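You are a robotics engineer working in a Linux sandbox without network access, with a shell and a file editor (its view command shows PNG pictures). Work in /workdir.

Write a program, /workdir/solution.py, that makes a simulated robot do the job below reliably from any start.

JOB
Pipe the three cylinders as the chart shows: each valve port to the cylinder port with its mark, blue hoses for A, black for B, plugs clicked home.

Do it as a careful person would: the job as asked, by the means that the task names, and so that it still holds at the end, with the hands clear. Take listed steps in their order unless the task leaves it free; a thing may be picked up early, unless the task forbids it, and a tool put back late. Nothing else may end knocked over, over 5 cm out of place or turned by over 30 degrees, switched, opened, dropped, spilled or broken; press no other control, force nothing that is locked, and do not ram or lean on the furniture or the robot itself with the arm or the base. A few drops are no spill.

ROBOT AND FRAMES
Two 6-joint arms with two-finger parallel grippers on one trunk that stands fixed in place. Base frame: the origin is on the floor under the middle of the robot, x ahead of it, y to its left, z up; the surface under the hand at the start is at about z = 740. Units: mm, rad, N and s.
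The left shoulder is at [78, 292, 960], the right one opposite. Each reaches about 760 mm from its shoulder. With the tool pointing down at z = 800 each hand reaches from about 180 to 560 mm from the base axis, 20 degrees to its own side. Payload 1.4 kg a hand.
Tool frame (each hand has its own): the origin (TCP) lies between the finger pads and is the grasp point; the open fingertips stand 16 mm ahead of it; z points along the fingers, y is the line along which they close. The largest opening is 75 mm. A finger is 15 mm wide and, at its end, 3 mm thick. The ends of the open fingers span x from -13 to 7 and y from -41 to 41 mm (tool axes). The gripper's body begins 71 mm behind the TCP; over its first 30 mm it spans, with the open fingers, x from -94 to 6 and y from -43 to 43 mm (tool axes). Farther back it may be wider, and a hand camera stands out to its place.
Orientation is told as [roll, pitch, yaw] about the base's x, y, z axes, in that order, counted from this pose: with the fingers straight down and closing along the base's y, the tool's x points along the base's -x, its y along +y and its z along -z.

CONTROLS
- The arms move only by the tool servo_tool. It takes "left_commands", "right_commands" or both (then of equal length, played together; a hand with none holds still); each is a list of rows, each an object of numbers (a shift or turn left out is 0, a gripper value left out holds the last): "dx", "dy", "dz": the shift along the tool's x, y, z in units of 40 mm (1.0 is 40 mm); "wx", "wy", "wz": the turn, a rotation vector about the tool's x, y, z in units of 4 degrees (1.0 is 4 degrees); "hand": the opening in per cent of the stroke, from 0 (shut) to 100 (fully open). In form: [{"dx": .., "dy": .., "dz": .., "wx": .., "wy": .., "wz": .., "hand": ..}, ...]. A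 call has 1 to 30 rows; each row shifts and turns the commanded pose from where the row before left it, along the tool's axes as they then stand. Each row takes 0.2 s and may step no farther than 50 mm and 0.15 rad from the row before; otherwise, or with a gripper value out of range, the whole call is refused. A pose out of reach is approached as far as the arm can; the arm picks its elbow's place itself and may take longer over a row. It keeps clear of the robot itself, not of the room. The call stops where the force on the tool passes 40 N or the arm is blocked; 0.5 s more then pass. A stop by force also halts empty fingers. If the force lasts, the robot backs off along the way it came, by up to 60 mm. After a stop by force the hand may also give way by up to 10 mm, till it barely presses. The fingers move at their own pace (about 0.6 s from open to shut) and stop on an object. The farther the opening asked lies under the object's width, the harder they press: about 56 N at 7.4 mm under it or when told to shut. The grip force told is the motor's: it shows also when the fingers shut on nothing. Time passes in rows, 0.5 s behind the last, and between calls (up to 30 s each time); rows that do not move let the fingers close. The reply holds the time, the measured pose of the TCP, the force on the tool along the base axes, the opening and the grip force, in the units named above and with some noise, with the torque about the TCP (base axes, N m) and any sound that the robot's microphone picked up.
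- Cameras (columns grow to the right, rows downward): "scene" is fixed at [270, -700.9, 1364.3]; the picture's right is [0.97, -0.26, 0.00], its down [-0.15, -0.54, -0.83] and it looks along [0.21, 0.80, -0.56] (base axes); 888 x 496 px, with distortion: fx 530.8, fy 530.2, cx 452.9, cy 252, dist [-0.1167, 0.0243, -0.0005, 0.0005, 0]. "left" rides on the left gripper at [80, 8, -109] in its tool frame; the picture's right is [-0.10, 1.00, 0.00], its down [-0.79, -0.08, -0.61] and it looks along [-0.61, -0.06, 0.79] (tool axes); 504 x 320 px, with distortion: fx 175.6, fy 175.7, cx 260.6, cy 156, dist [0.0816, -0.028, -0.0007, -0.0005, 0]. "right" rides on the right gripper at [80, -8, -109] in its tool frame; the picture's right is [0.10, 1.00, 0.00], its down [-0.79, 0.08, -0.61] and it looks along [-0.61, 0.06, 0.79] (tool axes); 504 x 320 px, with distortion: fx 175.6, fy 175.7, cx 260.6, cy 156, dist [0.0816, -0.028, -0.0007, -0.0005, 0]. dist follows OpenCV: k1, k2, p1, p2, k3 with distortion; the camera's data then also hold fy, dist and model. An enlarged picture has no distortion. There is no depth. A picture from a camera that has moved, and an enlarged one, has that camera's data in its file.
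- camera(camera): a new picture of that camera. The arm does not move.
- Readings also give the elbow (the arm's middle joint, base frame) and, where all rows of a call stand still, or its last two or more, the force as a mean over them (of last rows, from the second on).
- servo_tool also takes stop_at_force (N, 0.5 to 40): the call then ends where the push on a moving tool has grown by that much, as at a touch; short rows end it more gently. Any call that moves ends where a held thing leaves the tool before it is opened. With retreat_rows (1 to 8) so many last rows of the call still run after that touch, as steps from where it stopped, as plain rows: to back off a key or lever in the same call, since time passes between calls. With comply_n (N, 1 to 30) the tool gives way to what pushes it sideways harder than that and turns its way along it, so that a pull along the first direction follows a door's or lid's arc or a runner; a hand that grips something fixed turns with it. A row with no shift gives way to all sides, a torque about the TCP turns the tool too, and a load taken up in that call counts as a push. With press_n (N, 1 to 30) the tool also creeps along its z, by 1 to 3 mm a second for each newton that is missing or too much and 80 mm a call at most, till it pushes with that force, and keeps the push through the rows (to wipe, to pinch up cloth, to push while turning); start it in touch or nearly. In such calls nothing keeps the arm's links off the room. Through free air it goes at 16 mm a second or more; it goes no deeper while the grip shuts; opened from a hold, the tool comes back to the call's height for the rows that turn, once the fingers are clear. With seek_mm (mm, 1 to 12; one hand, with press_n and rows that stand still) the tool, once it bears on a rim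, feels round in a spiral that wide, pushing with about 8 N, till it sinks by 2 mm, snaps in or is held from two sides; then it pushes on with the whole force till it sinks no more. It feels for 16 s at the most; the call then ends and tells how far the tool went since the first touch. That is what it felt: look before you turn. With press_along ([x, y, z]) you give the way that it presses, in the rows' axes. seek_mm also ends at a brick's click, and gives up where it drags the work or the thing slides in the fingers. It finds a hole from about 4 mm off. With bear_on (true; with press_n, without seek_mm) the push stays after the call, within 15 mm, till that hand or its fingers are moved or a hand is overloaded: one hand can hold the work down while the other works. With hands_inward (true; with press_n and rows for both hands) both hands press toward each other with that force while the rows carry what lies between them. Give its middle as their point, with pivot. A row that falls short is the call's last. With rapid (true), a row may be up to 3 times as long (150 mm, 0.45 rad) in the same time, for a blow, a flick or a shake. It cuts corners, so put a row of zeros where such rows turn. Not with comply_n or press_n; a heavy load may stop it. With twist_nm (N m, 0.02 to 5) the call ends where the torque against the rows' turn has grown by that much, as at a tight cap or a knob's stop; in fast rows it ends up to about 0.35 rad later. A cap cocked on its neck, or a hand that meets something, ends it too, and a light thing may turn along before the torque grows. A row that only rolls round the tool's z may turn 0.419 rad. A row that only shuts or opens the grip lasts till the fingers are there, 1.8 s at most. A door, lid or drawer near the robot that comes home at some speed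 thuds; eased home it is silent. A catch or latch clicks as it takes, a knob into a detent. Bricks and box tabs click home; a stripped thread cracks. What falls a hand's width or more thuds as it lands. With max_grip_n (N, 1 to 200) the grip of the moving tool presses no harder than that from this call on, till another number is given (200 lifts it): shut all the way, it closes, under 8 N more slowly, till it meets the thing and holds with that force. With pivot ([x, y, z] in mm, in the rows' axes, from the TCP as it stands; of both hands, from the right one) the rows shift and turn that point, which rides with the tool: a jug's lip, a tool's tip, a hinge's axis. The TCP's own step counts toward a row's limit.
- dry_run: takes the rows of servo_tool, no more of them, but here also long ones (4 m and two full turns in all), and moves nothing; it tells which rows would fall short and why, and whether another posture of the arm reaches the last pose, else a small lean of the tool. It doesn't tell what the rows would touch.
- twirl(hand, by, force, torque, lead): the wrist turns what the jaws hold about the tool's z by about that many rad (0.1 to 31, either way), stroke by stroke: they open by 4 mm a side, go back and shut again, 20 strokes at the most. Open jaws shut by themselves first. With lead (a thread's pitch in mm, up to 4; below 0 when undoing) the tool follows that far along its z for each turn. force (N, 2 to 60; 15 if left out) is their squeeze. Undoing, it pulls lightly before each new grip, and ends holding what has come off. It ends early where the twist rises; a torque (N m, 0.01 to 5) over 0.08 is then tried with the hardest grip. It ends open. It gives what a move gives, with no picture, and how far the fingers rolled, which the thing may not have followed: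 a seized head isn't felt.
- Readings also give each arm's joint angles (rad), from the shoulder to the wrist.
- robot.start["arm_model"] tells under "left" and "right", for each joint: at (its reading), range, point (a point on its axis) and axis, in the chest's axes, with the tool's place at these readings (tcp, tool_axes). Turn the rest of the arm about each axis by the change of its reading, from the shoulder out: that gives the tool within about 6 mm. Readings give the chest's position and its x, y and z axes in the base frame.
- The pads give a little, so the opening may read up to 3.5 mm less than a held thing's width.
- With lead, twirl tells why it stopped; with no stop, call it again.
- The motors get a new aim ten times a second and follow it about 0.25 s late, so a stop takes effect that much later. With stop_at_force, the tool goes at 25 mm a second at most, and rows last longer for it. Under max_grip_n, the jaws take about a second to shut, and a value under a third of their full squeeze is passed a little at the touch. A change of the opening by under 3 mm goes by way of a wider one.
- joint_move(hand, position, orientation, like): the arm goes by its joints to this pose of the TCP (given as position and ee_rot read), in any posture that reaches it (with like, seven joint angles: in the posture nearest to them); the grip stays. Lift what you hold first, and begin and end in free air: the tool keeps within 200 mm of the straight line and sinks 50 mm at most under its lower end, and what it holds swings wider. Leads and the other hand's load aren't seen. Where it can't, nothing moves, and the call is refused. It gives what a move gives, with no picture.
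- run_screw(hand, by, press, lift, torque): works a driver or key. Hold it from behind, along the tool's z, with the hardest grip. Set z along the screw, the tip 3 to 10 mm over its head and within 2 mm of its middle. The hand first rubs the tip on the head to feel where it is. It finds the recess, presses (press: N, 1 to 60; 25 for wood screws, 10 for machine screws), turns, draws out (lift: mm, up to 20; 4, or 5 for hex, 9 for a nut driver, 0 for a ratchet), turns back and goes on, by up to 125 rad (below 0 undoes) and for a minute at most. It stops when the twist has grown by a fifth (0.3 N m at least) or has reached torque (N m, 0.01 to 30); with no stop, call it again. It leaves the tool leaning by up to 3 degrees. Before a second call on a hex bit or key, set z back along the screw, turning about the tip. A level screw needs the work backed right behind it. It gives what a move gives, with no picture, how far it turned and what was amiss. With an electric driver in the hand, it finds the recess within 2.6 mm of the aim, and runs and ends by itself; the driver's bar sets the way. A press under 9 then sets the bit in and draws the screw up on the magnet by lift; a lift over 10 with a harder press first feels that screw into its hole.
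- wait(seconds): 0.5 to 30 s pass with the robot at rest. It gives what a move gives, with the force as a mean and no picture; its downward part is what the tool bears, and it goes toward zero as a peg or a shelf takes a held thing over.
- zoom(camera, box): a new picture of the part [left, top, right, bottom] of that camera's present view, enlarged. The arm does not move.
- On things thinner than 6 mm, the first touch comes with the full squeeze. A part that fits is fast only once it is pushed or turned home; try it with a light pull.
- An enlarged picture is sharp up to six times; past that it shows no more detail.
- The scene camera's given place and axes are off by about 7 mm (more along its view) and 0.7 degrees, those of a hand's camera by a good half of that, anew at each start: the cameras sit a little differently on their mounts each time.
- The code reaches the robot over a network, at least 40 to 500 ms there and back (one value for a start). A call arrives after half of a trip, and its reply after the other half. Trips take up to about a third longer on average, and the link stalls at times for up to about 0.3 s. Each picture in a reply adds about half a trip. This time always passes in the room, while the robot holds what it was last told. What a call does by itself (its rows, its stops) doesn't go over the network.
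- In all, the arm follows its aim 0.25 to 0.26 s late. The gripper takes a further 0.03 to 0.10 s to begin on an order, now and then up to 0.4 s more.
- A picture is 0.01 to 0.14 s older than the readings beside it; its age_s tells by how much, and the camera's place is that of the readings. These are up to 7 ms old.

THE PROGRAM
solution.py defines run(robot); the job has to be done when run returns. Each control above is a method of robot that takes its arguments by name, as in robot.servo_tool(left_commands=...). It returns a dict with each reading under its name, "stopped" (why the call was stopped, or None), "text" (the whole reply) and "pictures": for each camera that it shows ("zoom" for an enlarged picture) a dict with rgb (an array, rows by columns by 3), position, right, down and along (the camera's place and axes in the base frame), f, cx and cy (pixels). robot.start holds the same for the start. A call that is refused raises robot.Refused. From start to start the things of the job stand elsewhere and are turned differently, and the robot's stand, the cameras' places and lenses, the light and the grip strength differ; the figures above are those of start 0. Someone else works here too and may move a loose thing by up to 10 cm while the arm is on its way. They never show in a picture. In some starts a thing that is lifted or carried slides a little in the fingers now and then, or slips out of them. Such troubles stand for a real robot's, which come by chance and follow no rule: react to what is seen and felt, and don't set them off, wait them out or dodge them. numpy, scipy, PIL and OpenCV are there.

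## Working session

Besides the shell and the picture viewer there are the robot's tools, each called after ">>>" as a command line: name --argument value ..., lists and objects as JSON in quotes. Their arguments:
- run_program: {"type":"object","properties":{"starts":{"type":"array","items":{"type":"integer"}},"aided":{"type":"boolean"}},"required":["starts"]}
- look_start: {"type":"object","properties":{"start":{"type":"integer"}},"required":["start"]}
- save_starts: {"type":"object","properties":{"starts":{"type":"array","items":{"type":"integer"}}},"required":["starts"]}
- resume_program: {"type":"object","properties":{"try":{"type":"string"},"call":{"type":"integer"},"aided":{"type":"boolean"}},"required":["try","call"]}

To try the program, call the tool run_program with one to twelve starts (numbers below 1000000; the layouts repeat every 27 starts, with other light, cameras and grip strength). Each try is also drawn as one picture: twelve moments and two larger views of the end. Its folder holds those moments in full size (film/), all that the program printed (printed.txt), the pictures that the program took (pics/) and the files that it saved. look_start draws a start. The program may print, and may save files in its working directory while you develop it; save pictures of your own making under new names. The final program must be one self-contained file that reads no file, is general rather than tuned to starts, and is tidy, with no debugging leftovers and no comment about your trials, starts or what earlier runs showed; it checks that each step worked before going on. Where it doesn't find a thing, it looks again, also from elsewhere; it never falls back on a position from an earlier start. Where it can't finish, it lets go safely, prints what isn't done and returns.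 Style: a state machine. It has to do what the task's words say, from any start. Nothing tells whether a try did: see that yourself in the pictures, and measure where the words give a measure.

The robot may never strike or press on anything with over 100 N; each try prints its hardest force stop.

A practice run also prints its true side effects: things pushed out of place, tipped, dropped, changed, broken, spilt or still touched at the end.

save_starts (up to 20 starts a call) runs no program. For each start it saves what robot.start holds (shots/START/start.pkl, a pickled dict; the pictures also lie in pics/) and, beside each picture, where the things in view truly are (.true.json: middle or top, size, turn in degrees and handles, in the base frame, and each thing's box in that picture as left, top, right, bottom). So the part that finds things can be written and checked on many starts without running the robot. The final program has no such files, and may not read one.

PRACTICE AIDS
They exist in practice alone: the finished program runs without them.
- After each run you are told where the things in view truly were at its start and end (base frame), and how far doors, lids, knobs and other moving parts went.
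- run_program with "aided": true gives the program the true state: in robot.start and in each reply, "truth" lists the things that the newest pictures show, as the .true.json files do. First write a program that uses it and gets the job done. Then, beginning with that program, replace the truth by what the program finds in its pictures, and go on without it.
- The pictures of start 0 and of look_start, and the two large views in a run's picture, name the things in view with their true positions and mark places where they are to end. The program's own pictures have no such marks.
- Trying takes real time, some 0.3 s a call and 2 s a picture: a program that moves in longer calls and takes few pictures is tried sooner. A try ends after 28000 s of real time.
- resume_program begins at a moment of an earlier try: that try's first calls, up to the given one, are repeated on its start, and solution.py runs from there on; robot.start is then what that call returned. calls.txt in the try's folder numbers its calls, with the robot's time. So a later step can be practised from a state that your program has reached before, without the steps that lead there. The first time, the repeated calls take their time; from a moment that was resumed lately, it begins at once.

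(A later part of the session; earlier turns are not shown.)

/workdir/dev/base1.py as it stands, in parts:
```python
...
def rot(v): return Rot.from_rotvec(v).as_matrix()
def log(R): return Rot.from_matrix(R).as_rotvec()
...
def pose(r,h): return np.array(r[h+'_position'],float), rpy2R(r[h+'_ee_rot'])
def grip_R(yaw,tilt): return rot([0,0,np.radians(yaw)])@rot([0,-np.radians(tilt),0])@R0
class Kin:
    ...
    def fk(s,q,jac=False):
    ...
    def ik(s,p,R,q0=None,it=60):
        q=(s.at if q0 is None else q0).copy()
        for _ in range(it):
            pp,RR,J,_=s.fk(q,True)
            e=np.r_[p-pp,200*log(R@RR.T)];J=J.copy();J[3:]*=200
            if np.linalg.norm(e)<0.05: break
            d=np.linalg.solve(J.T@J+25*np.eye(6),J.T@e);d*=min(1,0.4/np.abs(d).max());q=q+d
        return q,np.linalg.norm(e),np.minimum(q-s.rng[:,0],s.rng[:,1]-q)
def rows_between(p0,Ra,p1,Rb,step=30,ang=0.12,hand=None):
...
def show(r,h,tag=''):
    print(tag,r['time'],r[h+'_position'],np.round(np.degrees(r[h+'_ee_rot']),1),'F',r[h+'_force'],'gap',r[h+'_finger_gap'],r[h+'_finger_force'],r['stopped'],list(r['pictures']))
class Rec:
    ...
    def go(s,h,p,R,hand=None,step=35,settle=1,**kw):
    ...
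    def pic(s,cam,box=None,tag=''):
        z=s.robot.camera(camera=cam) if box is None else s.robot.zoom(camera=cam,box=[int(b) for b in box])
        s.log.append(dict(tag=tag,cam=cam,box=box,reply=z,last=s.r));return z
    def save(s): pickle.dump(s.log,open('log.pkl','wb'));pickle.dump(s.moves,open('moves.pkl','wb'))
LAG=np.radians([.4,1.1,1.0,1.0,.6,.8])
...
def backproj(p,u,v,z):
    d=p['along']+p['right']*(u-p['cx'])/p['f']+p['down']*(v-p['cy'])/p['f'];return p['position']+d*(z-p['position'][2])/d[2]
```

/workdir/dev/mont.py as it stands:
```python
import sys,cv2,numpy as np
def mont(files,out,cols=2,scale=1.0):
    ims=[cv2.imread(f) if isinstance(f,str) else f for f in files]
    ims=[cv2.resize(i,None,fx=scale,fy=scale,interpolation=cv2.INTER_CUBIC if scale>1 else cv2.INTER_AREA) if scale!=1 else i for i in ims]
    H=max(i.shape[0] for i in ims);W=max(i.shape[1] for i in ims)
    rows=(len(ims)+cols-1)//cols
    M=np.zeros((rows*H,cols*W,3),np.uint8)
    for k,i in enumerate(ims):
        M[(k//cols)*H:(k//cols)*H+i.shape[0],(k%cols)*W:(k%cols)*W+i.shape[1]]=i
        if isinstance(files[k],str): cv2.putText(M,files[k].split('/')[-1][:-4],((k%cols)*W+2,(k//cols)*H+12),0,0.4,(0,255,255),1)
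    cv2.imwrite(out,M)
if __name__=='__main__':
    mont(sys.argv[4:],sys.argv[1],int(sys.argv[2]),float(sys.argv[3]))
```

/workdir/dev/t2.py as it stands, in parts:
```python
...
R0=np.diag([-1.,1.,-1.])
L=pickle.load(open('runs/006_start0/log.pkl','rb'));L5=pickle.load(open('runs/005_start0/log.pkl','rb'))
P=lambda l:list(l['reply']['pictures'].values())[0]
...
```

>>> run_program --starts '[0]' --aided true

```text
start 0: the program ran to its end; ended at 31 s after 30 calls; force stops 0; side effects: none; picture: runs/008_start0/film.png
truly, at the start (base frame, mm): blue air hose middle [307.0, 34.0, 743.0]; blue hose plug middle [314.0, 262.0, 748.0], turned -2.0 degrees; blue hose plug middle [299.0, -195.0, 748.0], turned 178.0 degrees; black air hose middle [342.0, 159.0, 743.0]; black hose plug middle [354.0, 387.0, 748.0], turned 0.0 degrees; black hose plug middle [287.0, -59.0, 748.0], turned 155.0 degrees; blue air hose middle [361.0, 1.0, 743.0]; blue hose plug middle [374.0, 230.0, 748.0], turned -4.0 degrees; blue hose plug middle [345.0, -227.0, 748.0], turned 176.0 degrees; black air hose middle [420.0, 103.0, 743.0]; black hose plug middle [434.0, 331.0, 748.0], turned -4.0 degrees; black hose plug middle [406.0, -125.0, 748.0], turned 176.0 degrees; blue air hose middle [430.0, -23.0, 743.0]; blue hose plug middle [443.0, 205.0, 748.0], turned -3.0 degrees; blue hose plug middle [417.0, -251.0, 748.0], turned 177.0 degrees; black air hose middle [470.0, 67.0, 743.0]
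truly, at the end (base frame, mm): blue air hose middle [307.0, 34.0, 743.0]; blue hose plug middle [314.0, 262.0, 748.0], turned -2.0 degrees; blue hose plug middle [299.0, -195.0, 748.0], turned 178.0 degrees; black air hose middle [342.0, 159.0, 743.0]; black hose plug middle [354.0, 387.0, 748.0], turned 0.0 degrees; black hose plug middle [287.0, -59.0, 748.0], turned 155.0 degrees; blue air hose middle [361.0, 1.0, 743.0]; blue hose plug middle [374.0, 230.0, 748.0], turned -4.0 degrees; blue hose plug middle [345.0, -227.0, 748.0], turned 176.0 degrees; black air hose middle [420.0, 103.0, 743.0]; black hose plug middle [434.0, 331.0, 748.0], turned -4.0 degrees; black hose plug middle [406.0, -125.0, 748.0], turned 176.0 degrees; blue air hose middle [430.0, -23.0, 743.0]; blue hose plug middle [443.0, 205.0, 748.0], turned -3.0 degrees; blue hose plug middle [419.0, -252.0, 748.0], turned 177.0 degrees; black air hose middle [470.0, 67.0, 743.0]
29.9, -249.6, 776.0] [  2.7 -27.2 -94.4] F [-2.2, 0.2, 1.7] gap 31.8 0.1 None []
None
down 15.1 [431.3, -249.4, 772.9] [  2.9 -27.1 -94.6] F [-1.1, -0.1, 2.6] gap 31.8 0.1 None []
None
down 16.2 [431.8, -249.4, 772.6] [  3.  -27.1 -94.6] F [-1.8, 0.0, 4.1] gap 31.8 0.1 None []
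None
down 17.2 [431.9, -249.4, 772.3] [  3.  -27.1 -94.6] F [-1.7, 0.7, 5.2] gap 31.4 0.1 None []
None
down 18.3 [431.9, -249.4, 771.9] [  3.  -27.1 -94.6] F [-2.8, 0.1, 6.7] gap 31.4 0.1 None []
None
down 19.4 [432.0, -249.5, 771.7] [  3.  -27.1 -94.6] F [-2.5, 0.3, 8.3] gap 31.4 0.0 None []
None
down 20.4 [432.0, -249.5, 771.4] [  3.  -27.1 -94.6] F [-3.5, -0.3, 9.7] gap 31.4 0.3 None []
None
up 22.0 [432.1, -249.6, 771.6] [  3.1 -27.1 -94.7] F [-2.3, 0.6, 9.5] gap 31.4 0.0 None []
shut 23.9 [423.5, -251.2, 771.4] [  0.8 -27.5 -93.5] F [-4.0, 0.3, 8.7] gap 0.2 43.6 None []
lift 25.4 [427.5, -250.5, 806.8] [  1.6 -27.4 -94.3] F [0.2, 0.3, -2.7] gap 0.2 43.4 None []
front 29.7 [439.2, -163.5, 804.9] [ -0.4 -27.1  -0.9] F [5.0, 2.5, -0.8] gap 0.2 43.3 None []
[{'name': 'blue hose plug', 'centre': [314.0, 262.0, 748.0], 'size': [17.0, 15.0, 49.0], 'yaw': -2.0, 'tilt': 90, 'foot_top_z': [740.0, 755.0]}, {'name': 'blue hose plug', 'centre': [299.0, -195.0, 748.0], 'size': [17.0, 15.0, 49.0], 'yaw': 178.0, 'tilt': 90, 'foot_top_z': [740.0, 755.0]}, {'name': 'black hose plug', 'centre': [354.0, 387.0, 748.0], 'size': [17.0, 15.0, 49.0], 'yaw': 0.0, 'tilt': 90, 'foot_top_z': [740.0, 755.0]}, {'name': 'black hose plug', 'centre': [287.0, -59.0, 748.0], 'size': [17.0, 15.0, 49.0], 'yaw': 155.0, 'tilt': 90, 'foot_top_z': [740.0, 755.0]}, {'name': 'blue hose plug', 'centre': [374.0, 230.0, 748.0], 'size': [17.0, 15.0, 49.0], 'yaw': -4.0, 'tilt': 90, 'foot_top_z': [740.0, 755.0]}, {'name': 'blue hose plug', 'centre': [345.0, -227.0, 748.0], 'size': [17.0, 15.0, 49.0], 'yaw': 176.0, 'tilt': 90, 'foot_top_z': [740.0, 755.0]}, {'name': 'black hose plug', 'centre': [434.0, 331.0, 748.0], 'size': [17.0, 15.0, 49.0], 'yaw': -4.0, 'tilt': 90, 'foot_top_z': [740.0, 755.0]}, {'name': 'black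 hose plug', 'centre': [406.0, -125.0, 748.0], 'size': [17.0, 15.0, 49.0], 'yaw': 176.0, 'tilt': 90, 'foot_top_z': [740.0, 755.0]}, {'name': 'blue hose plug', 'centre': [443.0, 205.0, 748.0], 'size': [17.0, 15.0, 49.0], 'yaw': -3.0, 'tilt': 90, 'foot_top_z': [740.0, 755.0]}, {'name': 'blue hose plug', 'centre': [419.0, -252.0, 748.0], 'size': [17.0, 15.0, 49.0], 'yaw': 177.0, 'tilt': 90, 'foot_top_z': [740.0, 755.0]}]
```

```bash
cd /workdir; head -14 runs/008_start0/printed.txt | cut -c1-150; cat > dev/lv.py <<'EOF'
import pickle,sys,cv2,glob
sys.path.insert(0,'/workdir/dev');from mont import mont
d=glob.glob(f'/workdir/runs/{sys.argv[1]}_*')[0];L=pickle.load(open(d+'/log.pkl','rb'))
def im(i):
    a=list(L[i]['reply']['pictures'].values())[0]['rgb'][:,:,::-1].copy()
    if a.shape[1]>504: a=cv2.resize(a,(504,int(a.shape[0]*504/a.shape[1])),interpolation=cv2.INTER_AREA)
    cv2.putText(a,f"{i} {L[i]['tag']}",(2,14),0,.5,(0,255,255),1);return a
idx=[int(i) for i in sys.argv[4:]] or range(len(L))
mont([im(i) for i in idx],'/workdir/v/a.png',int(sys.argv[2]),float(sys.argv[3]))
EOF
python3 dev/lv.py 008 3 1 0 1 2 3 4 6
```

```text
  fine [-0.91 -0.29  0.1 ] [0.12 0.45 0.23]
  fine [ 0.29  1.31 -1.3 ] [ 0.09 -0.21  0.  ]
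272 63 [ 419.81 -255.04  749.  ]
  fine [-3.23 -0.65 -3.6 ] [-0.05  0.51 -0.09]
  fine [-2.13 -0.05 -1.2 ] [ 0.    0.35 -0.01]
268 111 [ 418.93 -256.14  749.  ]
  fine [-1.14 -0.35 -1.4 ] [0.11 0.25 0.22]
  fine [-1.74  0.45 -0.7 ] [0.   0.41 0.31]
  fine [ 1.16  0.15 -0.6 ] [ 0.2  -0.16 -0.2 ]
down 13.0 [428.9, -250.0, 777.1] [  2.4 -27.2 -94.3] F [-2.5, 0.2, 2.1] gap 31.8 0.0 None []
None
down 14.0 [429.9, -249.6, 776.0] [  2.7 -27.2 -94.4] F [-2.2, 0.2, 1.7] gap 31.8 0.1 None []
None
down 15.1 [431.3, -249.4, 772.9] [  2.9 -27.1 -94.6] F [-1.1, -0.1, 2.6] gap 31.8 0.1 None []
```

View /workdir/v/a.png

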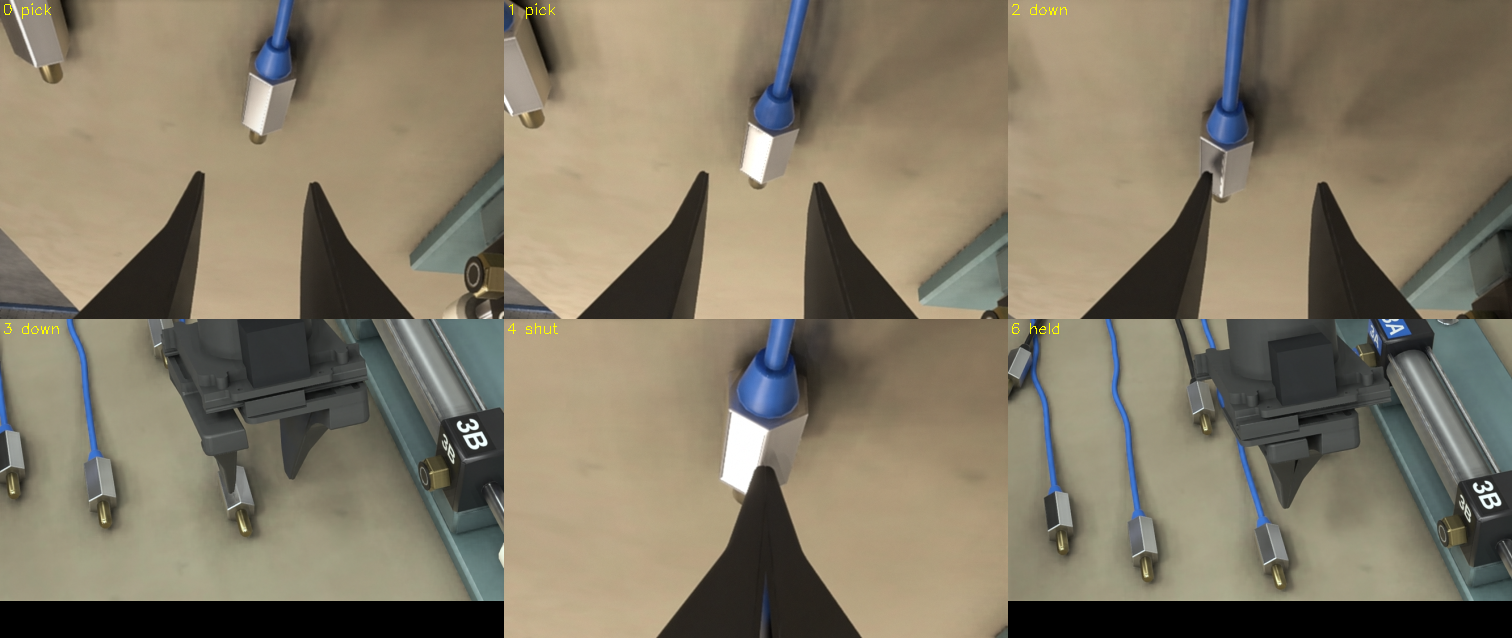

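```bash
cd /workdir; cat > dev/t3.py <<'EOF'
import sys;sys.path.insert(0,'dev')
from base1 import *
st=pickle.load(open('shots/0/start.pkl','rb'));K={h:Kin(st,h) for h in('left','right')}
M=pickle.load(open('runs/006_start0/moves.pkl','rb'));M2=pickle.load(open('runs/008_start0/moves.pkl','rb'))
def tau(h,q,r):
    J=K[h].fk(q,True)[2];return -(J[:3].T@np.array(r[h+'_force'])/1000+J[3:].T@np.array(r[h+'_moment']))
T=np.array([tau(h,q,r) for h,q0,qc,q,r in M[:32]+M[42:]]);D=np.array([qc-q for h,q0,qc,q,r in M[:32]+M[42:]])
for j in range(6):
    k=np.polyfit(D[:,j],T[:,j],1);print(j,k,np.std(T[:,j]-np.polyval(k,D[:,j])))
for h,q0,qc,q,r in M2[6:]: print(np.degrees(qc-q),tau(h,q,r),r[h+'_force'],r[h+'_moment'])
print(K['right'].fk(M2[-1][3],True)[2])
EOF
python3 dev/t3.py
```

```text
0 [48.06 -0.05] 0.28433195813167295
1 [-33.04  -0.28] 0.6352111068103496
2 [118.78  -0.03] 0.7322428375604021
3 [-45.02   0.24] 1.0634767278316868
4 [-2.1  -0.05] 0.13977456577647399
5 [5.58 0.02] 0.11242694775721306
[ 0.17 -0.57 -1.    0.78  0.61  0.99] [-0.01 -1.34 -1.35 -0.45  0.17  0.14] [-2.2, -0.4, -2.8] [0.04, -0.01, 0.05]
[-0.24 -0.52 -0.72 -0.55  0.39  0.7 ] [-0.2  -0.61 -0.77 -0.4   0.17  0.13] [-1.5, 0.3, -0.8] [0.01, 0.09, 0.02]
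[-0.24  1.03 -0.11 -0.59  0.39  0.7 ] [-0.24  0.22 -0.62 -0.69  0.1   0.18] [-2.5, 0.2, 2.1] [0.02, 0.09, 0.04]
[-0.24  1.2   0.02 -0.6   0.39  0.7 ] [-0.22  0.13 -0.59 -0.61  0.08  0.16] [-2.2, 0.2, 1.7] [0.0, 0.09, 0.03]
[-0.24  1.09  0.14 -0.56  0.39  0.7 ] [-0.07  0.59 -0.06 -0.41 -0.05  0.14] [-1.1, -0.1, 2.6] [-0.01, 0.12, 0.05]
[-0.13  1.44  0.26 -0.74  0.39  0.7 ] [-0.1   1.02 -0.01 -0.57 -0.07  0.13] [-1.8, 0.0, 4.1] [-0.02, 0.1, 0.01]
[-0.24  1.85  0.37 -1.27  0.39  0.7 ] [-0.36  1.44  0.28 -0.53  0.02  0.13] [-1.7, 0.7, 5.2] [0.0, 0.12, 0.01]
[-0.13  2.15  0.47 -1.73  0.39  0.7 ] [-0.18  1.72  0.06 -0.86 -0.02  0.18] [-2.8, 0.1, 6.7] [0.06, 0.16, 0.0]
[-0.13  2.58  0.57 -2.24  0.39  0.7 ] [-0.2   2.33  0.48 -0.82 -0.01  0.14] [-2.5, 0.3, 8.3] [0.1, 0.19, -0.04]
[-0.13  3.    0.65 -2.64  0.28  0.7 ] [-0.    2.57  0.26 -1.15 -0.14  0.18] [-3.5, -0.3, 9.7] [0.06, 0.23, -0.06]
[-0.13  2.29  0.5  -1.9   0.28  0.7 ] [-0.29  2.8   0.81 -0.77 -0.    0.12] [-2.3, 0.6, 9.5] [0.11, 0.19, -0.05]
[-0.13  2.18  0.39 -3.79  0.51  0.81] [-0.33  2.12 -0.1  -1.25  0.02  0.28] [-4.0, 0.3, 8.7] [0.08, 0.18, 0.03]
[-0.13 -1.09 -0.55  1.11  0.51  0.41] [-0.18 -0.86 -0.4   0.15  0.18  0.05] [0.2, 0.3, -2.7] [0.06, -0.03, 0.08]
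[ 0.33 -0.93  0.46 -0.59 -0.33 -0.75] [-0.16  0.47  1.88  1.17  0.06 -0.18] [5.0, 2.5, -0.8] [-0.05, 0.07, -0.1]
[[-136.77 -143.41 -361.75 -217.95   56.28    0.86]
 [ 379.46  -57.95 -146.18  -88.07 -156.66   44.  ]
 [   0.   -383.05 -263.77  -64.77   13.88   -0.27]
 [   0.     -0.37   -0.37   -0.37   -0.84    0.46]
 [   0.      0.93    0.93    0.93   -0.34   -0.01]
 [   1.      0.      0.      0.     -0.42   -0.89]]
```

```bash
cd /workdir; cat >> dev/base1.py <<'EOF'
KP=np.array([80,80,80,10,10,10.])
def qof(A,h): return A.K[h].ik(*pose(A.r,h),A.q(h))[0]
def send(A,h,Q,hand=None,**kw):
    rows=[];cur=A.cmd[h]
    for q in Q:
        nxt=A.K[h].fk(q);rows+=rows_between(*cur,*nxt,step=45,ang=.14,hand=hand);cur=nxt
    for i in range(0,len(rows),30): A.r=A.robot.servo_tool(**{h+'_commands':rows[i:i+30]},**kw)
    A.cmd[h]=cur;A.moves.append((h,Q[0],Q[-1],A.q(h),A.r))
    if A.r['stopped']: print('STOP',A.r['stopped'])
def line(A,h,p,R,step=25,hand=None,F=None,settle=1,**kw):
    K=A.K[h];p=np.array(p,float);p0,Ra=pose(A.r,h);q=qof(A,h);rv=log(R@Ra.T)
    n=max(1,int(np.ceil(max(np.linalg.norm(p-p0)/step,np.linalg.norm(rv)/.11))));Q=[]
    for k in range(1,n+1):
        q1=K.ik(p0+(p-p0)*k/n,rot(rv*k/n)@Ra,q)[0];s=np.clip((q1-q)*n/np.radians(.2),-1,1)
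        ff=0 if F is None else K.fk(q1,True)[2][:3].T@np.array(F)/1000/KP
        if k==1: Q.append(q+LAG*s*.8+ff)
        Q.append(q1+LAG*s+ff);q=q1
    send(A,h,Q+[Q[-1]]*settle,hand,**kw)
    pm,Rm=pose(A.r,h);print('  line',pm,pm-p,np.degrees(log(Rm@R.T)),A.r[h+'_force'],A.r[h+'_finger_gap'],[k for k in A.r if 'sound' in k])
def fine(A,h,p,R,n=3,**kw):
    for i in range(n):
        line(A,h,p,R,**kw);pm,Rm=pose(A.r,h)
        if np.linalg.norm(pm-p)<.8 and np.linalg.norm(log(Rm@R.T))<.008: break
EOF
cat dev/base1.py > solution.py; cat >> solution.py <<'EOF'
def run(robot):
    A=Rec(robot);h='right'
    c=np.array([417,-251,748.]);head=177+90-360
    R=grip_R(head,25);f=np.array([np.cos(np.radians(head)),np.sin(np.radians(head)),0])
    A.go(h,[380,-200,900],grip_R(-40,20),hand=42)
    est=c.copy()
    for up in (45,22):
        fine(A,h,est-6*f+[0,0,10+up],R,n=2)
        z=A.pic(h,[190,70,330,190],'pick')
        pc=z['pictures']['zoom'];g=pc['rgb'].astype(float);m=((g[...,2]-g[...,0])>50).astype(np.uint8);d=cv2.distanceTransform(m,2,5);d[:,:150]=0;d[:,350:]=0
        v,u=np.unravel_index(cv2.GaussianBlur(d,(0,0),2).argmax(),d.shape)
        e=backproj(pc,u,v,749)+17*f;print(u,v,e);est[:2]=e[:2]
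    p=est-4*f;p[2]=A.r[h+'_position'][2]
    fine(A,h,p,R)
    for z in (768,763,760,757,754,751):
        p[2]=z;line(A,h,p,R,step=5)
        if A.r[h+'_position'][2]-z>2.5: break
    A.pic(h,[190,70,330,190],'down');A.pic('scene',[420,360,520,470],'down')
    p[2]=A.r[h+'_position'][2]+1;line(A,h,p,R)
    send(A,h,[qof(A,h)]*5,hand=0);show(A.r,h,'shut')
    A.pic(h,[220,110,300,170],'shut')
    line(A,h,p+[0,0,60],R,step=15)
    A.pic(h,[220,110,300,170],'held');A.pic('scene',[400,330,520,450],'held')
    fine(A,h,[440,-160,810],grip_R(0,25));show(A.r,h,'front')
    A.pic(h,None,'front');A.pic(h,[190,90,330,190],'front');A.pic(h,[220,110,300,170],'front');z=A.pic('scene',[420,270,560,400],'front')
    print([t for t in z['truth'] if 'plug' in t['name'] and t['centre'][2]>755])
    A.save()
EOF
```

```text
(no output)
```

>>> run_program --starts '[0]' --aided true

```text
start 0: the program ran to its end; ended at 36 s after 31 calls; force stops 0; side effects: pp blue hose3 b is still touched; picture: runs/009_start0/film.png
truly, at the start (base frame, mm): blue air hose middle [307.0, 34.0, 743.0]; blue hose plug middle [314.0, 262.0, 748.0], turned -2.0 degrees; blue hose plug middle [299.0, -195.0, 748.0], turned 178.0 degrees; black air hose middle [342.0, 159.0, 743.0]; black hose plug middle [354.0, 387.0, 748.0], turned 0.0 degrees; black hose plug middle [287.0, -59.0, 748.0], turned 155.0 degrees; blue air hose middle [361.0, 1.0, 743.0]; blue hose plug middle [374.0, 230.0, 748.0], turned -4.0 degrees; blue hose plug middle [345.0, -227.0, 748.0], turned 176.0 degrees; black air hose middle [420.0, 103.0, 743.0]; black hose plug middle [434.0, 331.0, 748.0], turned -4.0 degrees; black hose plug middle [406.0, -125.0, 748.0], turned 176.0 degrees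; blue air hose middle [430.0, -23.0, 743.0]; blue hose plug middle [443.0, 205.0, 748.0], turned -3.0 degrees; blue hose plug middle [417.0, -251.0, 748.0], turned 177.0 degrees; black air hose middle [470.0, 67.0, 743.0]
truly, at the end (base frame, mm): blue air hose middle [307.0, 34.0, 743.0]; blue hose plug middle [314.0, 262.0, 748.0], turned -2.0 degrees; blue hose plug middle [299.0, -195.0, 748.0], turned 178.0 degrees; black air hose middle [342.0, 159.0, 743.0]; black hose plug middle [354.0, 387.0, 748.0], turned 0.0 degrees; black hose plug middle [287.0, -59.0, 748.0], turned 155.0 degrees; blue air hose middle [361.0, 1.0, 743.0]; blue hose plug middle [374.0, 230.0, 748.0], turned -4.0 degrees; blue hose plug middle [345.0, -227.0, 748.0], turned 176.0 degrees; black air hose middle [420.0, 103.0, 743.0]; black hose plug middle [434.0, 331.0, 748.0], turned -4.0 degrees; black hose plug middle [406.0, -125.0, 748.0], turned 177.0 degrees; blue air hose middle [399.0, -10.0, 757.0]; blue hose plug middle [443.0, 205.0, 748.0], turned -1.0 degrees; blue hose plug middle [443.0, -162.0, 801.0], turned -88.0 degrees; black air hose middle [470.0, 67.0, 743.0]
  line [ 416.  -245.8  802.6] [-1.31 -0.79 -0.4 ] [0.04 0.52 0.17] [-7.4, -1.9, 0.0] 31.8 []
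  line [ 418.  -243.9  802.9] [ 0.69  1.11 -0.1 ] [ 0.06 -0.21 -0.12] [1.5, -0.1, -0.2] 31.8 []
271 63 [ 419.96 -254.26  749.  ]
  line [ 416.1 -249.4  776.3] [-4.17 -1.13 -3.7 ] [-0.06  0.73  0.07] [-0.9, 1.0, 1.7] 31.8 []
  line [ 420.1 -247.   780.4] [-0.17  1.27  0.4 ] [0.03 0.26 0.06] [-0.3, 0.1, -2.5] 31.8 []
261 110 [ 418.98 -254.44  749.  ]
  line [ 417.9 -250.5  777.7] [-1.29 -0.05 -2.7 ] [ 0.04  0.36 -0.16] [4.8, 3.5, -2.5] 31.8 []
  line [ 417.2 -250.   777.8] [-1.99  0.45 -2.6 ] [ 0.05  0.52 -0.06] [0.1, 0.8, -3.7] 31.8 []
  line [ 418.2 -250.1  778.3] [-0.99  0.35 -2.1 ] [0.03 0.26 0.  ] [2.3, 1.4, -3.2] 31.8 []
  line [ 418.  -250.3  766.2] [-1.19  0.15 -1.8 ] [ 0.19 -0.06 -0.08] [-0.6, 0.1, 2.8] 31.8 []
  line [ 422.5 -249.2  763.7] [3.31 1.25 0.7 ] [ 0.17 -0.37 -0.17] [-5.9, -1.2, 1.7] 31.8 []
  line [ 418.2 -250.1  758.7] [-0.99  0.35 -1.3 ] [ 0.08 -0.    0.01] [-0.5, 1.5, 3.1] 31.8 []
  line [ 423.2 -249.1  758.3] [4.01 1.35 1.3 ] [ 0.28 -0.54 -0.04] [-4.9, -0.9, 1.8] 31.8 []
  line [ 421.7 -249.1  756.5] [2.51 1.35 2.5 ] [ 0.16 -0.53 -0.04] [2.4, 0.4, 5.2] 31.8 []
  line [ 421.9 -249.5  756.4] [2.71 0.95 5.4 ] [ 0.27 -0.64  0.01] [2.0, 1.3, 8.6] 31.8 []
  line [ 421.  -249.8  757.2] [ 1.81  0.65 -0.2 ] [ 0.17 -0.37 -0.05] [2.0, 0.2, -1.4] 31.8 []
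shut 25.5 [419.9, -249.2, 757.4] [  0.2 -24.9 -93. ] F [0.7, 1.3, 0.8] gap 15.7 55.7 None []
  line [ 418.7 -250.7  817.4] [-0.49 -0.25  0.  ] [ 0.08  0.05 -0.02] [-1.0, 0.0, -3.4] 15.6 []
  line [ 439.7 -160.6  809.9] [-0.3 -0.6 -0.1] [ 0.16  0.02 -0.56] [-7.4, -2.6, 2.1] 15.7 []
  line [ 440.1 -160.9  809.6] [ 0.1 -0.9 -0.4] [-0.    0.13  0.11] [-4.6, -2.0, -0.8] 15.7 []
  line [ 440.1 -160.8  809.8] [ 0.1 -0.8 -0.2] [0.   0.02 0.  ] [1.2, -0.8, -1.0] 15.7 []
front 35.0 [440.1, -160.8, 809.8] [  0. -25.   0.] F [1.2, -0.8, -1.0] gap 15.7 56.4 None []
[{'name': 'blue hose plug', 'centre': [443.0, -162.0, 801.0], 'size': [17.0, 15.0, 49.0], 'yaw': -88.0, 'tilt': 92, 'foot_top_z': [792.0, 809.0]}]
```

```bash
cd /workdir; head -14 runs/009_start0/printed.txt | cut -c1-150; python3 dev/lv.py 009 3 1 2 3 4 5 6 7 8 9 10
```

```text
  line [ 416.  -245.8  802.6] [-1.31 -0.79 -0.4 ] [0.04 0.52 0.17] [-7.4, -1.9, 0.0] 31.8 []
  line [ 418.  -243.9  802.9] [ 0.69  1.11 -0.1 ] [ 0.06 -0.21 -0.12] [1.5, -0.1, -0.2] 31.8 []
271 63 [ 419.96 -254.26  749.  ]
  line [ 416.1 -249.4  776.3] [-4.17 -1.13 -3.7 ] [-0.06  0.73  0.07] [-0.9, 1.0, 1.7] 31.8 []
  line [ 420.1 -247.   780.4] [-0.17  1.27  0.4 ] [0.03 0.26 0.06] [-0.3, 0.1, -2.5] 31.8 []
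261 110 [ 418.98 -254.44  749.  ]
  line [ 417.9 -250.5  777.7] [-1.29 -0.05 -2.7 ] [ 0.04  0.36 -0.16] [4.8, 3.5, -2.5] 31.8 []
  line [ 417.2 -250.   777.8] [-1.99  0.45 -2.6 ] [ 0.05  0.52 -0.06] [0.1, 0.8, -3.7] 31.8 []
  line [ 418.2 -250.1  778.3] [-0.99  0.35 -2.1 ] [0.03 0.26 0.  ] [2.3, 1.4, -3.2] 31.8 []
  line [ 418.  -250.3  766.2] [-1.19  0.15 -1.8 ] [ 0.19 -0.06 -0.08] [-0.6, 0.1, 2.8] 31.8 []
  line [ 422.5 -249.2  763.7] [3.31 1.25 0.7 ] [ 0.17 -0.37 -0.17] [-5.9, -1.2, 1.7] 31.8 []
  line [ 418.2 -250.1  758.7] [-0.99  0.35 -1.3 ] [ 0.08 -0.    0.01] [-0.5, 1.5, 3.1] 31.8 []
  line [ 423.2 -249.1  758.3] [4.01 1.35 1.3 ] [ 0.28 -0.54 -0.04] [-4.9, -0.9, 1.8] 31.8 []
  line [ 421.7 -249.1  756.5] [2.51 1.35 2.5 ] [ 0.16 -0.53 -0.04] [2.4, 0.4, 5.2] 31.8 []
```

View /workdir/v/a.png

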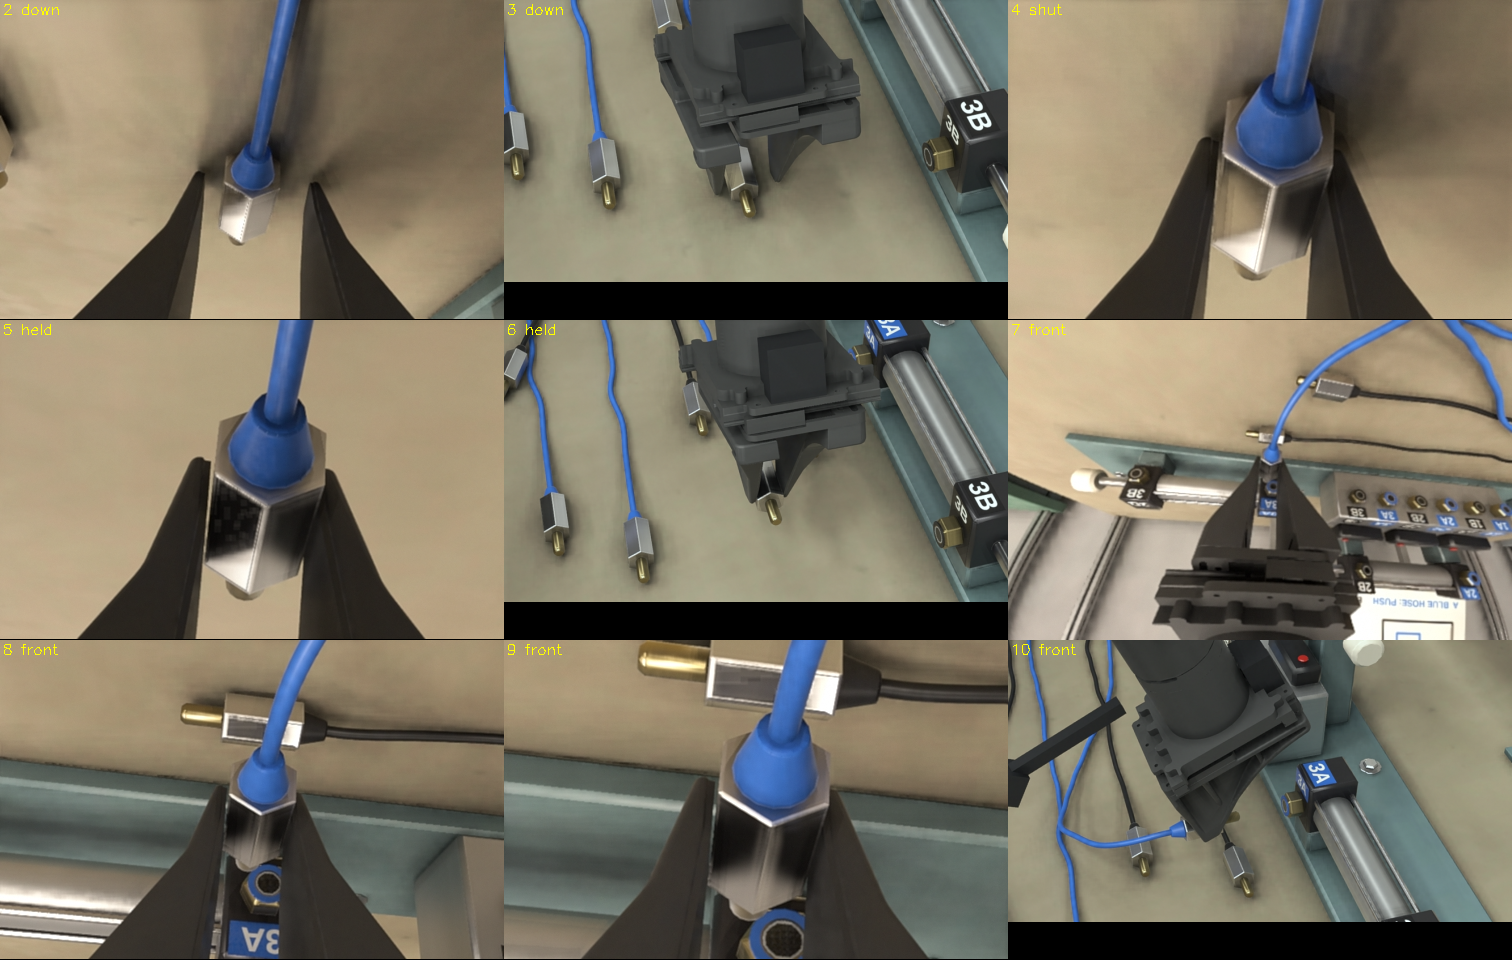

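```bash
cd /workdir; cat > dev/ba2.py <<'EOF'
import sys;sys.path.insert(0,'/workdir/dev')
from base1 import *
from mont import mont
from scipy.optimize import least_squares
from scipy.ndimage import map_coordinates
G=dict(zp=38,xr=-12.6,rb=3.7,rw=4.8,ro=8.1,zl=56,lw=25.4,lh=14.2,zt=64.4,xt=13,tw=25.5,th=16.8,yA=210,yB=362,cx=0,x2=59,z2=80.5,y2=76,px=-8,pb=96,py=430,pz=8,cw=14,cd=36,cb=22,bx=40,by=-14,bz=81,br=4,o1=0,o2=0,o3=0,o4=0)
X,Y,Z=np.eye(3)
def model(G):
    g=type('g',(),G);E=[]
    def seg(a,b,N,k,n,face,w=1,reach=9):
        for s in (np.arange(n)+.5)/n: E.append(np.r_[a+(b-a)*s,(b-a)/np.linalg.norm(b-a),N,face,k,w,reach])
    def rect(c,a,b,k,face):
        for u,v,n in((a,b,3),(-a,b,3),(b,a,5),(-b,a,5)): seg(c+u-.85*v,c+u+.85*v,u/np.linalg.norm(u),k,n,face)
    def circ(c,a,b,r,k,n,sg=1,w=1,reach=9):
        for t in np.arange(n)*2*np.pi/n:
            N=a*np.cos(t)+b*np.sin(t);E.append(np.r_[c+r*N,b*np.cos(t)-a*np.sin(t),sg*N,np.cross(a,b),k,w,reach])
    ports=[(np.array([0,y,0.]),i%2==0,True) for i,y in enumerate([100,60,20,-20,-60,-100])]
    ports+=[(np.array([x+g.cx,y,z]),b,False) for x,y,z,b in((0,g.yA,0,1),(0,g.yB,0,0),(0,-g.yA,0,1),(0,-g.yB,0,0),(g.x2,g.y2,g.z2,1),(g.x2,-g.y2,g.z2,0))]
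    for o,blue,valve in ports:
        if blue or valve:
            rect(o+g.zl*Z,Y*g.lw/2,Z*g.lh/2,0 if blue else 1,-X);rect(o+g.zt*Z+g.xt*X,Y*g.tw/2,X*g.th/2,0 if blue else 1,Z)
        c=o+g.xr*X+g.zp*Z
        circ(c,Z,Y,g.rb,1,14,reach=2.5);circ(c,Z,Y,g.rw,1,14,-1,reach=2.5)
        if blue: circ(c,Z,Y,g.ro,0,12)
        if not valve:
            for s in(1,-1):
                seg(o+s*g.cw*Y+(g.cb+3)*Z,o+s*g.cw*Y+(g.zt-3)*Z,s*Y,1,5,-s*Y,.5)
                seg(o+s*g.cw*Y+(g.cb+3)*Z+g.cd*X,o+s*g.cw*Y+(g.zt-3)*Z+g.cd*X,s*Y,1,5,s*Y,.3)
            seg(o+g.cd*X+g.zt*Z-10*Y,o+g.cd*X+g.zt*Z+10*Y,X,1,4,Z,.5)
    seg(g.px*X-(g.py-5)*Y,g.px*X+(g.py-5)*Y,-Z,0,90,-X,.7)
    for s in(1,-1):
        seg(g.pb*X+g.pz*Z+s*125*Y,g.pb*X+g.pz*Z+s*(g.py-5)*Y,X,0,25,Z,.5)
        seg((g.px+4)*X+g.pz*Z+s*g.py*Y,(g.pb-4)*X+g.pz*Z+s*g.py*Y,s*Y,0,8,Z,.7)
    for y in(-80,0,80): circ(np.array([g.bx,y+g.by,g.bz]),X,Y,g.br,2,8)
    return np.array(E)
def proj(p,R,t,P,o=0):
    c=(P-t)@R;z=np.maximum(c[...,2],1);x=c[...,0]/z;y=c[...,1]/z
    if 'dist' in p:
        k1,k2,p1,p2,_=p['dist'];r2=np.minimum(x*x+y*y,3.2);g=1+k1*r2+k2*r2*r2
        x,y=x*g+2*p1*x*y+p2*(r2+2*x*x),y*g+p1*(r2+2*y*y)+2*p2*x*y
    return np.stack([p['cx']+p['f']*x,p['cy']+p.get('fy',p['f'])*y],-1)+o
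def campose(p): return Rot.from_matrix(np.array([p['right'],p['down'],p['along']]).T).as_matrix(),np.array(p['position'])
class View:
    def __init__(s,l):
        s.p=p=list(l['reply']['pictures'].values())[0];s.R,s.t=campose(p);s.h=h=l['cam'];s.l=l
        f=p['rgb'].astype(np.float32);s.C=np.stack([-250*(f[...,2]-f[...,0])/(f[...,2]+f[...,0]+80),f[...,0]*.7+f[...,1]*.3,f[...,1]-f[...,0]],-1)
        s.mask=np.zeros(f.shape[:2],np.uint8);s.tp=s.t;s.wide='dist' in p
        if h!='scene':
            tp,tR=pose(l['last'],h);s.tp=tp;g=l['last'][h+'_finger_gap']/2
            parts=[[(x,q*(g+y),z) for x,y,z in((9,-3,20),(9,6,20),(-15,-3,20),(9,-3,-60),(9,32,-60),(9,32,-71),(-60,-3,-50),(-60,20,-50))] for q in(1,-1)]
            parts.append([(x,y,z) for x in(9,-94) for y in(-50,50) for z in(-56,-110)])
            for q in parts: cv2.fillConvexPoly(s.mask,cv2.convexHull(np.clip(proj(p,s.R,s.t,tp+np.array(q,float)@tR.T),-5e3,5e3).astype(np.int32)),1)
    def px(s,T,P,G=None):
        o=np.array([G['o1'],G['o2']] if s.wide else [G['o3'],G['o4']]) if G else -.5
        return proj(s.p,s.R,s.t,P@T[0].T+T[1],o)
    def geom(s,T,E,G):
        u=s.px(T,E[:,:3],G);tg=s.px(T,E[:,:3]+.1*E[:,3:6],G)-u;n=np.c_[tg[:,1],-tg[:,0]];n/=np.linalg.norm(n,axis=1)[:,None]+1e-9
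        d=((s.px(T,E[:,:3]+.1*E[:,6:9],G)-u)*n).sum(1)*10;n*=np.sign(d)[:,None];H,W=s.mask.shape
        v=(s.t-T[1])@T[0]-E[:,:3];dist=np.linalg.norm(v,axis=1)
        ok=(u[:,0]>3)&(u[:,0]<W-4)&(u[:,1]>3)&(u[:,1]<H-4)&((v*E[:,9:12]).sum(1)>0)&(np.abs(d)>.2*s.p['f']/dist)
        ok[ok]=s.mask[u[ok,1].astype(int),u[ok,0].astype(int)]==0
        ok&=(E[:,14]>3)|(np.abs(d)>1.5)
        return u,n,s.p['f']/dist,ok
    def match(s,T,E,G,rng):
        u,n,d,ok=s.geom(T,E,G);i=np.where(ok)[0];u,n,d=u[i],n[i],d[i];k=E[i,12].astype(int)
        a=np.linspace(-1,1,25);r=np.maximum(np.minimum(rng,E[i,14])*d,1.5);Q=u[:,None]+n[:,None]*(a*r[:,None])[...,None]
        C=cv2.GaussianBlur(s.C,(0,0),.6);f=lambda q:map_coordinates(C,[q[...,1],q[...,0],k[:,None]+0*a],order=1,mode='nearest')
        g=f(Q+.7*n[:,None])-f(Q-.7*n[:,None]);j=(g*(1-.4*a*a)).argmax(1);m=g[np.arange(len(j)),j];ok=(j>0)&(j<24)&(m>6)
        w=np.maximum(g-.6*m[:,None],0)*(np.abs(a-a[j][:,None])*r[:,None]<2.5);off=(w*a).sum(1)/(w.sum(1)+1e-9)*r
        return i[ok],(u+n*off[:,None])[ok],n[ok]
def moved(T,x,c):
    D=rot(x[:3]);return D@T[0],D@(T[1]-c)+c+x[3:]
def coarse(v,T,E,G,sr,st,rng=np.random.default_rng(0)):
    x0=np.zeros(6);S=np.diag([sr]*3+[st]*3)**2
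    for blur in(5,5,5,4,4,3,3,2,2,1.5):
        u,n,d,ok=v.geom(moved(T,x0,v.tp),E,G);ok&=E[:,14]>3;e=E[ok];C=cv2.GaussianBlur(v.C,(0,0),blur*np.median(d[ok])*.6);k=e[:,12].astype(int);H,W=v.mask.shape
        xs=rng.multivariate_normal(x0,S,500);sc=[];o=n[ok]*np.maximum(blur*d[ok],1.2)[:,None]
        D=Rot.from_rotvec(xs[:,:3]).as_matrix();P=(e[:,:3]@T[0].T+T[1]-v.tp)@D.transpose(0,2,1)+v.tp+xs[:,None,3:]
        U=proj(v.p,v.R,v.t,P);f=lambda q:C[np.clip(q[...,1],0,H-1).astype(int),np.clip(q[...,0],0,W-1).astype(int),k]
        sc=(np.clip(f(U+o)-f(U-o),-10,25)*e[:,13]).sum(1)
        b=xs[np.argsort(-sc)[:30]];x0=b[:10].mean(0);S=np.cov(b.T)*1.5
    return moved(T,x0,v.tp)
def draw(v,T,G,s=1):
    im=cv2.resize(v.p['rgb'][:,:,::-1],None,fx=s,fy=s,interpolation=cv2.INTER_CUBIC);E=model(G);u,n,d,ok=v.geom(T,E,G)
    for (a,b),k in zip(u[ok],E[ok,12]): cv2.circle(im,(int((a+.5)*s),int((b+.5)*s)),1,[(0,0,255),(0,255,0),(255,255,0)][int(k)],-1)
    return im
def resid(c,T,E,G): return np.concatenate([((v.px(T,E[i,:3],G)-u)*n).sum(1)*E[i,13]*(1.5 if v.wide else 1) for v,i,u,n in c])
def refine(V,T,E,G,rngs=(6,4,3,2,1.5,1)):
    for rng in rngs:
        c=[(v,*v.match(T,E,G,rng)) for v in V]
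        x=least_squares(lambda x:np.r_[resid(c,moved(T,x,V[0].tp),E,G),x[:3]*10,x[3:]/20],np.zeros(6),x_scale=[.01]*3+[1]*3,loss='cauchy',f_scale=max(.5,rng/2),max_nfev=10).x;T=moved(T,x,V[0].tp)
    r=resid(c,T,E,G);return T,(len(r),np.mean(np.abs(r)<1))
if __name__=='__main__':
    L=pickle.load(open('runs/006_start0/log.pkl','rb'));L5=pickle.load(open('runs/005_start0/log.pkl','rb'))
    VV=[[View(L5[i]) for i in (2,0,1,3,4)]]+[[View(L[i]),View(L[i+1])] for i in range(len(L)-1) if L[i]['tag']=='w']
    G.update(o1=-.5,o2=-.5,o3=-.5,o4=-.5);E=model(G);TT=[]
    for V in VV:
        O=np.array([519,64,740.]);T=(np.eye(3),O)
        if V[0].h=='right': T=moved((np.eye(3),O+[7,-6,5]),np.r_[np.radians([.6,-1,-2.6]),0,0,0],V[0].tp)
        if V[0].h=='left': T=moved((np.eye(3),O+[9,-26,8]),np.r_[np.radians([-1.2,-3,-.8]),0,0,0],V[0].tp)
        if V[0].h=='scene': T=(np.eye(3),O+[-5,10,0])
        T=coarse(V[0],T,E,G,.02,7);T,q=refine(V,T,E,G);TT.append(T);print(V[0].h,q)
    keys=[k for k in G if k not in('zp',)]
    for rng in(5,4,3,2,1.5,1,1):
        E=model(G);C=[[(v,*v.match(T,E,G,rng)) for v in V] for V,T in zip(VV,TT)]
        dE=[]
        for k in keys: g=dict(G);g[k]+=.01;dE.append((g,model(g)))
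        r0=[resid(c,T,E,G) for c,T in zip(C,TT)];N=len(keys)+6*len(VV);J=np.zeros((sum(map(len,r0)),N));a=0
        for m,(c,T) in enumerate(zip(C,TT)):
            b=a+len(r0[m])
            for j,(g,e) in enumerate(dE): J[a:b,j]=(resid(c,T,e,g)-r0[m])/.01
            for j in range(6): J[a:b,len(keys)+6*m+j]=(resid(c,moved(T,np.eye(6)[j]*1e-4,VV[m][0].tp),E,G)-r0[m])/1e-4
            a=b
        r=np.concatenate(r0);x=np.zeros(N)
        for it in range(10):
            w=1/(1+((r+J@x)/max(.5,rng/2))**2);x=-np.linalg.solve(J.T@(J*w[:,None])+.05*np.eye(N),J.T@(w*r))
        for j,k in enumerate(keys): G[k]+=x[j]
        TT=[moved(T,x[len(keys)+6*m:][:6],VV[m][0].tp) for m,T in enumerate(TT)];print(rng,np.median(np.abs(r+J@x)))
    print({k:round(float(v),2) for k,v in G.items()})
    for V,T in zip(VV,TT): print(V[0].h,V[0].tp,'rot',np.degrees(log(T[0].T)),'tcp in rig - read',T[0].T@(V[0].tp-T[1])-V[0].tp+[519,64,740])
    pickle.dump((G,TT,[V[0].l for V in VV]),open('v/ba.pkl','wb'))
    mont([draw(VV[k][j],TT[k],G,1.4) for k,j in((3,1),(6,1),(9,1),(13,0))],'v/a.png',2)
EOF
time python3 dev/ba2.py 2>&1 | tail -34
```

```text
left (636, np.float64(0.8160377358490566))
5 0.5180443955269189
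4 0.4639459878520542
3 0.42331850561612394
2 0.3870337040620103
1.5 0.3599158597168002
1 0.33228951283187513
1 0.32752993435843325
{'zp': 38.0, 'xr': -12.85, 'rb': 3.89, 'rw': 5.29, 'ro': 8.38, 'zl': 55.79, 'lw': 25.38, 'lh': 14.3, 'zt': 64.06, 'xt': 13.67, 'tw': 26.4, 'th': 19.29, 'yA': 209.87, 'yB': 362.15, 'cx': -0.34, 'x2': 62.05, 'z2': 78.33, 'y2': 74.97, 'px': -15.41, 'pb': 89.47, 'py': 446.26, 'pz': 4.43, 'cw': 14.69, 'cd': 34.62, 'cb': 22.0, 'bx': 40.4, 'by': -19.1, 'bz': 83.38, 'br': 4.76, 'o1': -0.35, 'o2': -0.93, 'o3': -0.11, 'o4': -1.51}
scene [ 270.  -700.9 1364.3] rot [-0.81  8.02 -0.56] tcp in rig - read [ 72.01 -28.91  74.77]
right [ 440.4 -299.4  837.2] rot [0.48 1.02 3.45] tcp in rig - read [  0.39  -0.22 -10.66]
right [ 405.9 -298.7  902.4] rot [-0.9   0.7   2.53] tcp in rig - read [-6.09 -3.53 -2.25]
right [ 438.8 -221.5  832.6] rot [ 0.06 -0.38  3.01] tcp in rig - read [-5.18 -1.53 -9.88]
right [ 407.4 -218.9  902.6] rot [-0.55  1.24  2.62] tcp in rig - read [-7.28 -1.7  -3.77]
right [ 440.8 -144.4  833.7] rot [-0.25  0.31  2.77] tcp in rig - read [-6.77  0.53 -8.36]
right [ 401.  -141.   898.4] rot [-0.8   1.11  2.47] tcp in rig - read [-4.96  0.14 -1.74]
right [439.8 -61.9 832.3] rot [-0.33  0.9   2.66] tcp in rig - read [-7.84  4.48 -8.42]
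right [401.7 -63.7 896. ] rot [-0.83  1.04  2.53] tcp in rig - read [-5.97  2.57 -4.63]
right [441.3  20.6 834.1] rot [-0.53  0.7   2.52] tcp in rig - read [-7.93  8.52 -9.63]
right [402.1  16.8 894.7] rot [-0.95  1.48  2.45] tcp in rig - read [-4.46  5.68 -3.77]
right [443.3 101.1 836.6] rot [-0.7   1.21  2.42] tcp in rig - read [ -6.99  12.92 -10.47]
right [403.2  95.6 891.8] rot [-1.14  1.52  2.39] tcp in rig - read [-4.48 10.05 -5.42]
left [428.1 421.9 828.8] rot [-1.82  3.97  0.81] tcp in rig - read [-11.47  30.89  -7.88]
left [403.9 421.8 899.2] rot [-0.88  3.76  2.15] tcp in rig - read [-17.7   20.17  -5.33]
left [433.7 342.4 829.9] rot [-1.15  3.14  1.16] tcp in rig - read [-14.43  31.25  -8.99]
left [407.3 341.2 901.4] rot [-1.41  4.24  0.55] tcp in rig - read [-12.43  27.77  -8.65]
left [438.5 264.8 831.6] rot [-0.54  3.57  0.8 ] tcp in rig - read [-11.66  30.92  -9.56]
left [408.7 258.7 903.6] rot [-0.68  4.46  0.33] tcp in rig - read [-10.96  29.8   -8.48]
left [441.4 183.6 832.1] rot [0.18 2.92 0.97] tcp in rig - read [-12.27  30.78  -9.41]
left [407.4 175.9 898.5] rot [0.37 4.17 0.69] tcp in rig - read [-11.8   26.38  -6.25]
left [436.6 107.8 832.3] rot [0.79 3.34 0.95] tcp in rig - read [-10.87  29.62  -8.14]
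left [402.2 103.4 896.5] rot [1.04 4.64 0.85] tcp in rig - read [-7.38 34.2  -7.62]
left [442.3  19.7 834.5] rot [1.24 3.21 0.81] tcp in rig - read [-8.73 27.04 -8.97]
left [403.   24.3 895.6] rot [1.61 4.6  0.79] tcp in rig - read [-5.28 32.43 -7.48]
real	0m40.261s
user	0m40.124s
sys	0m3.130s
```

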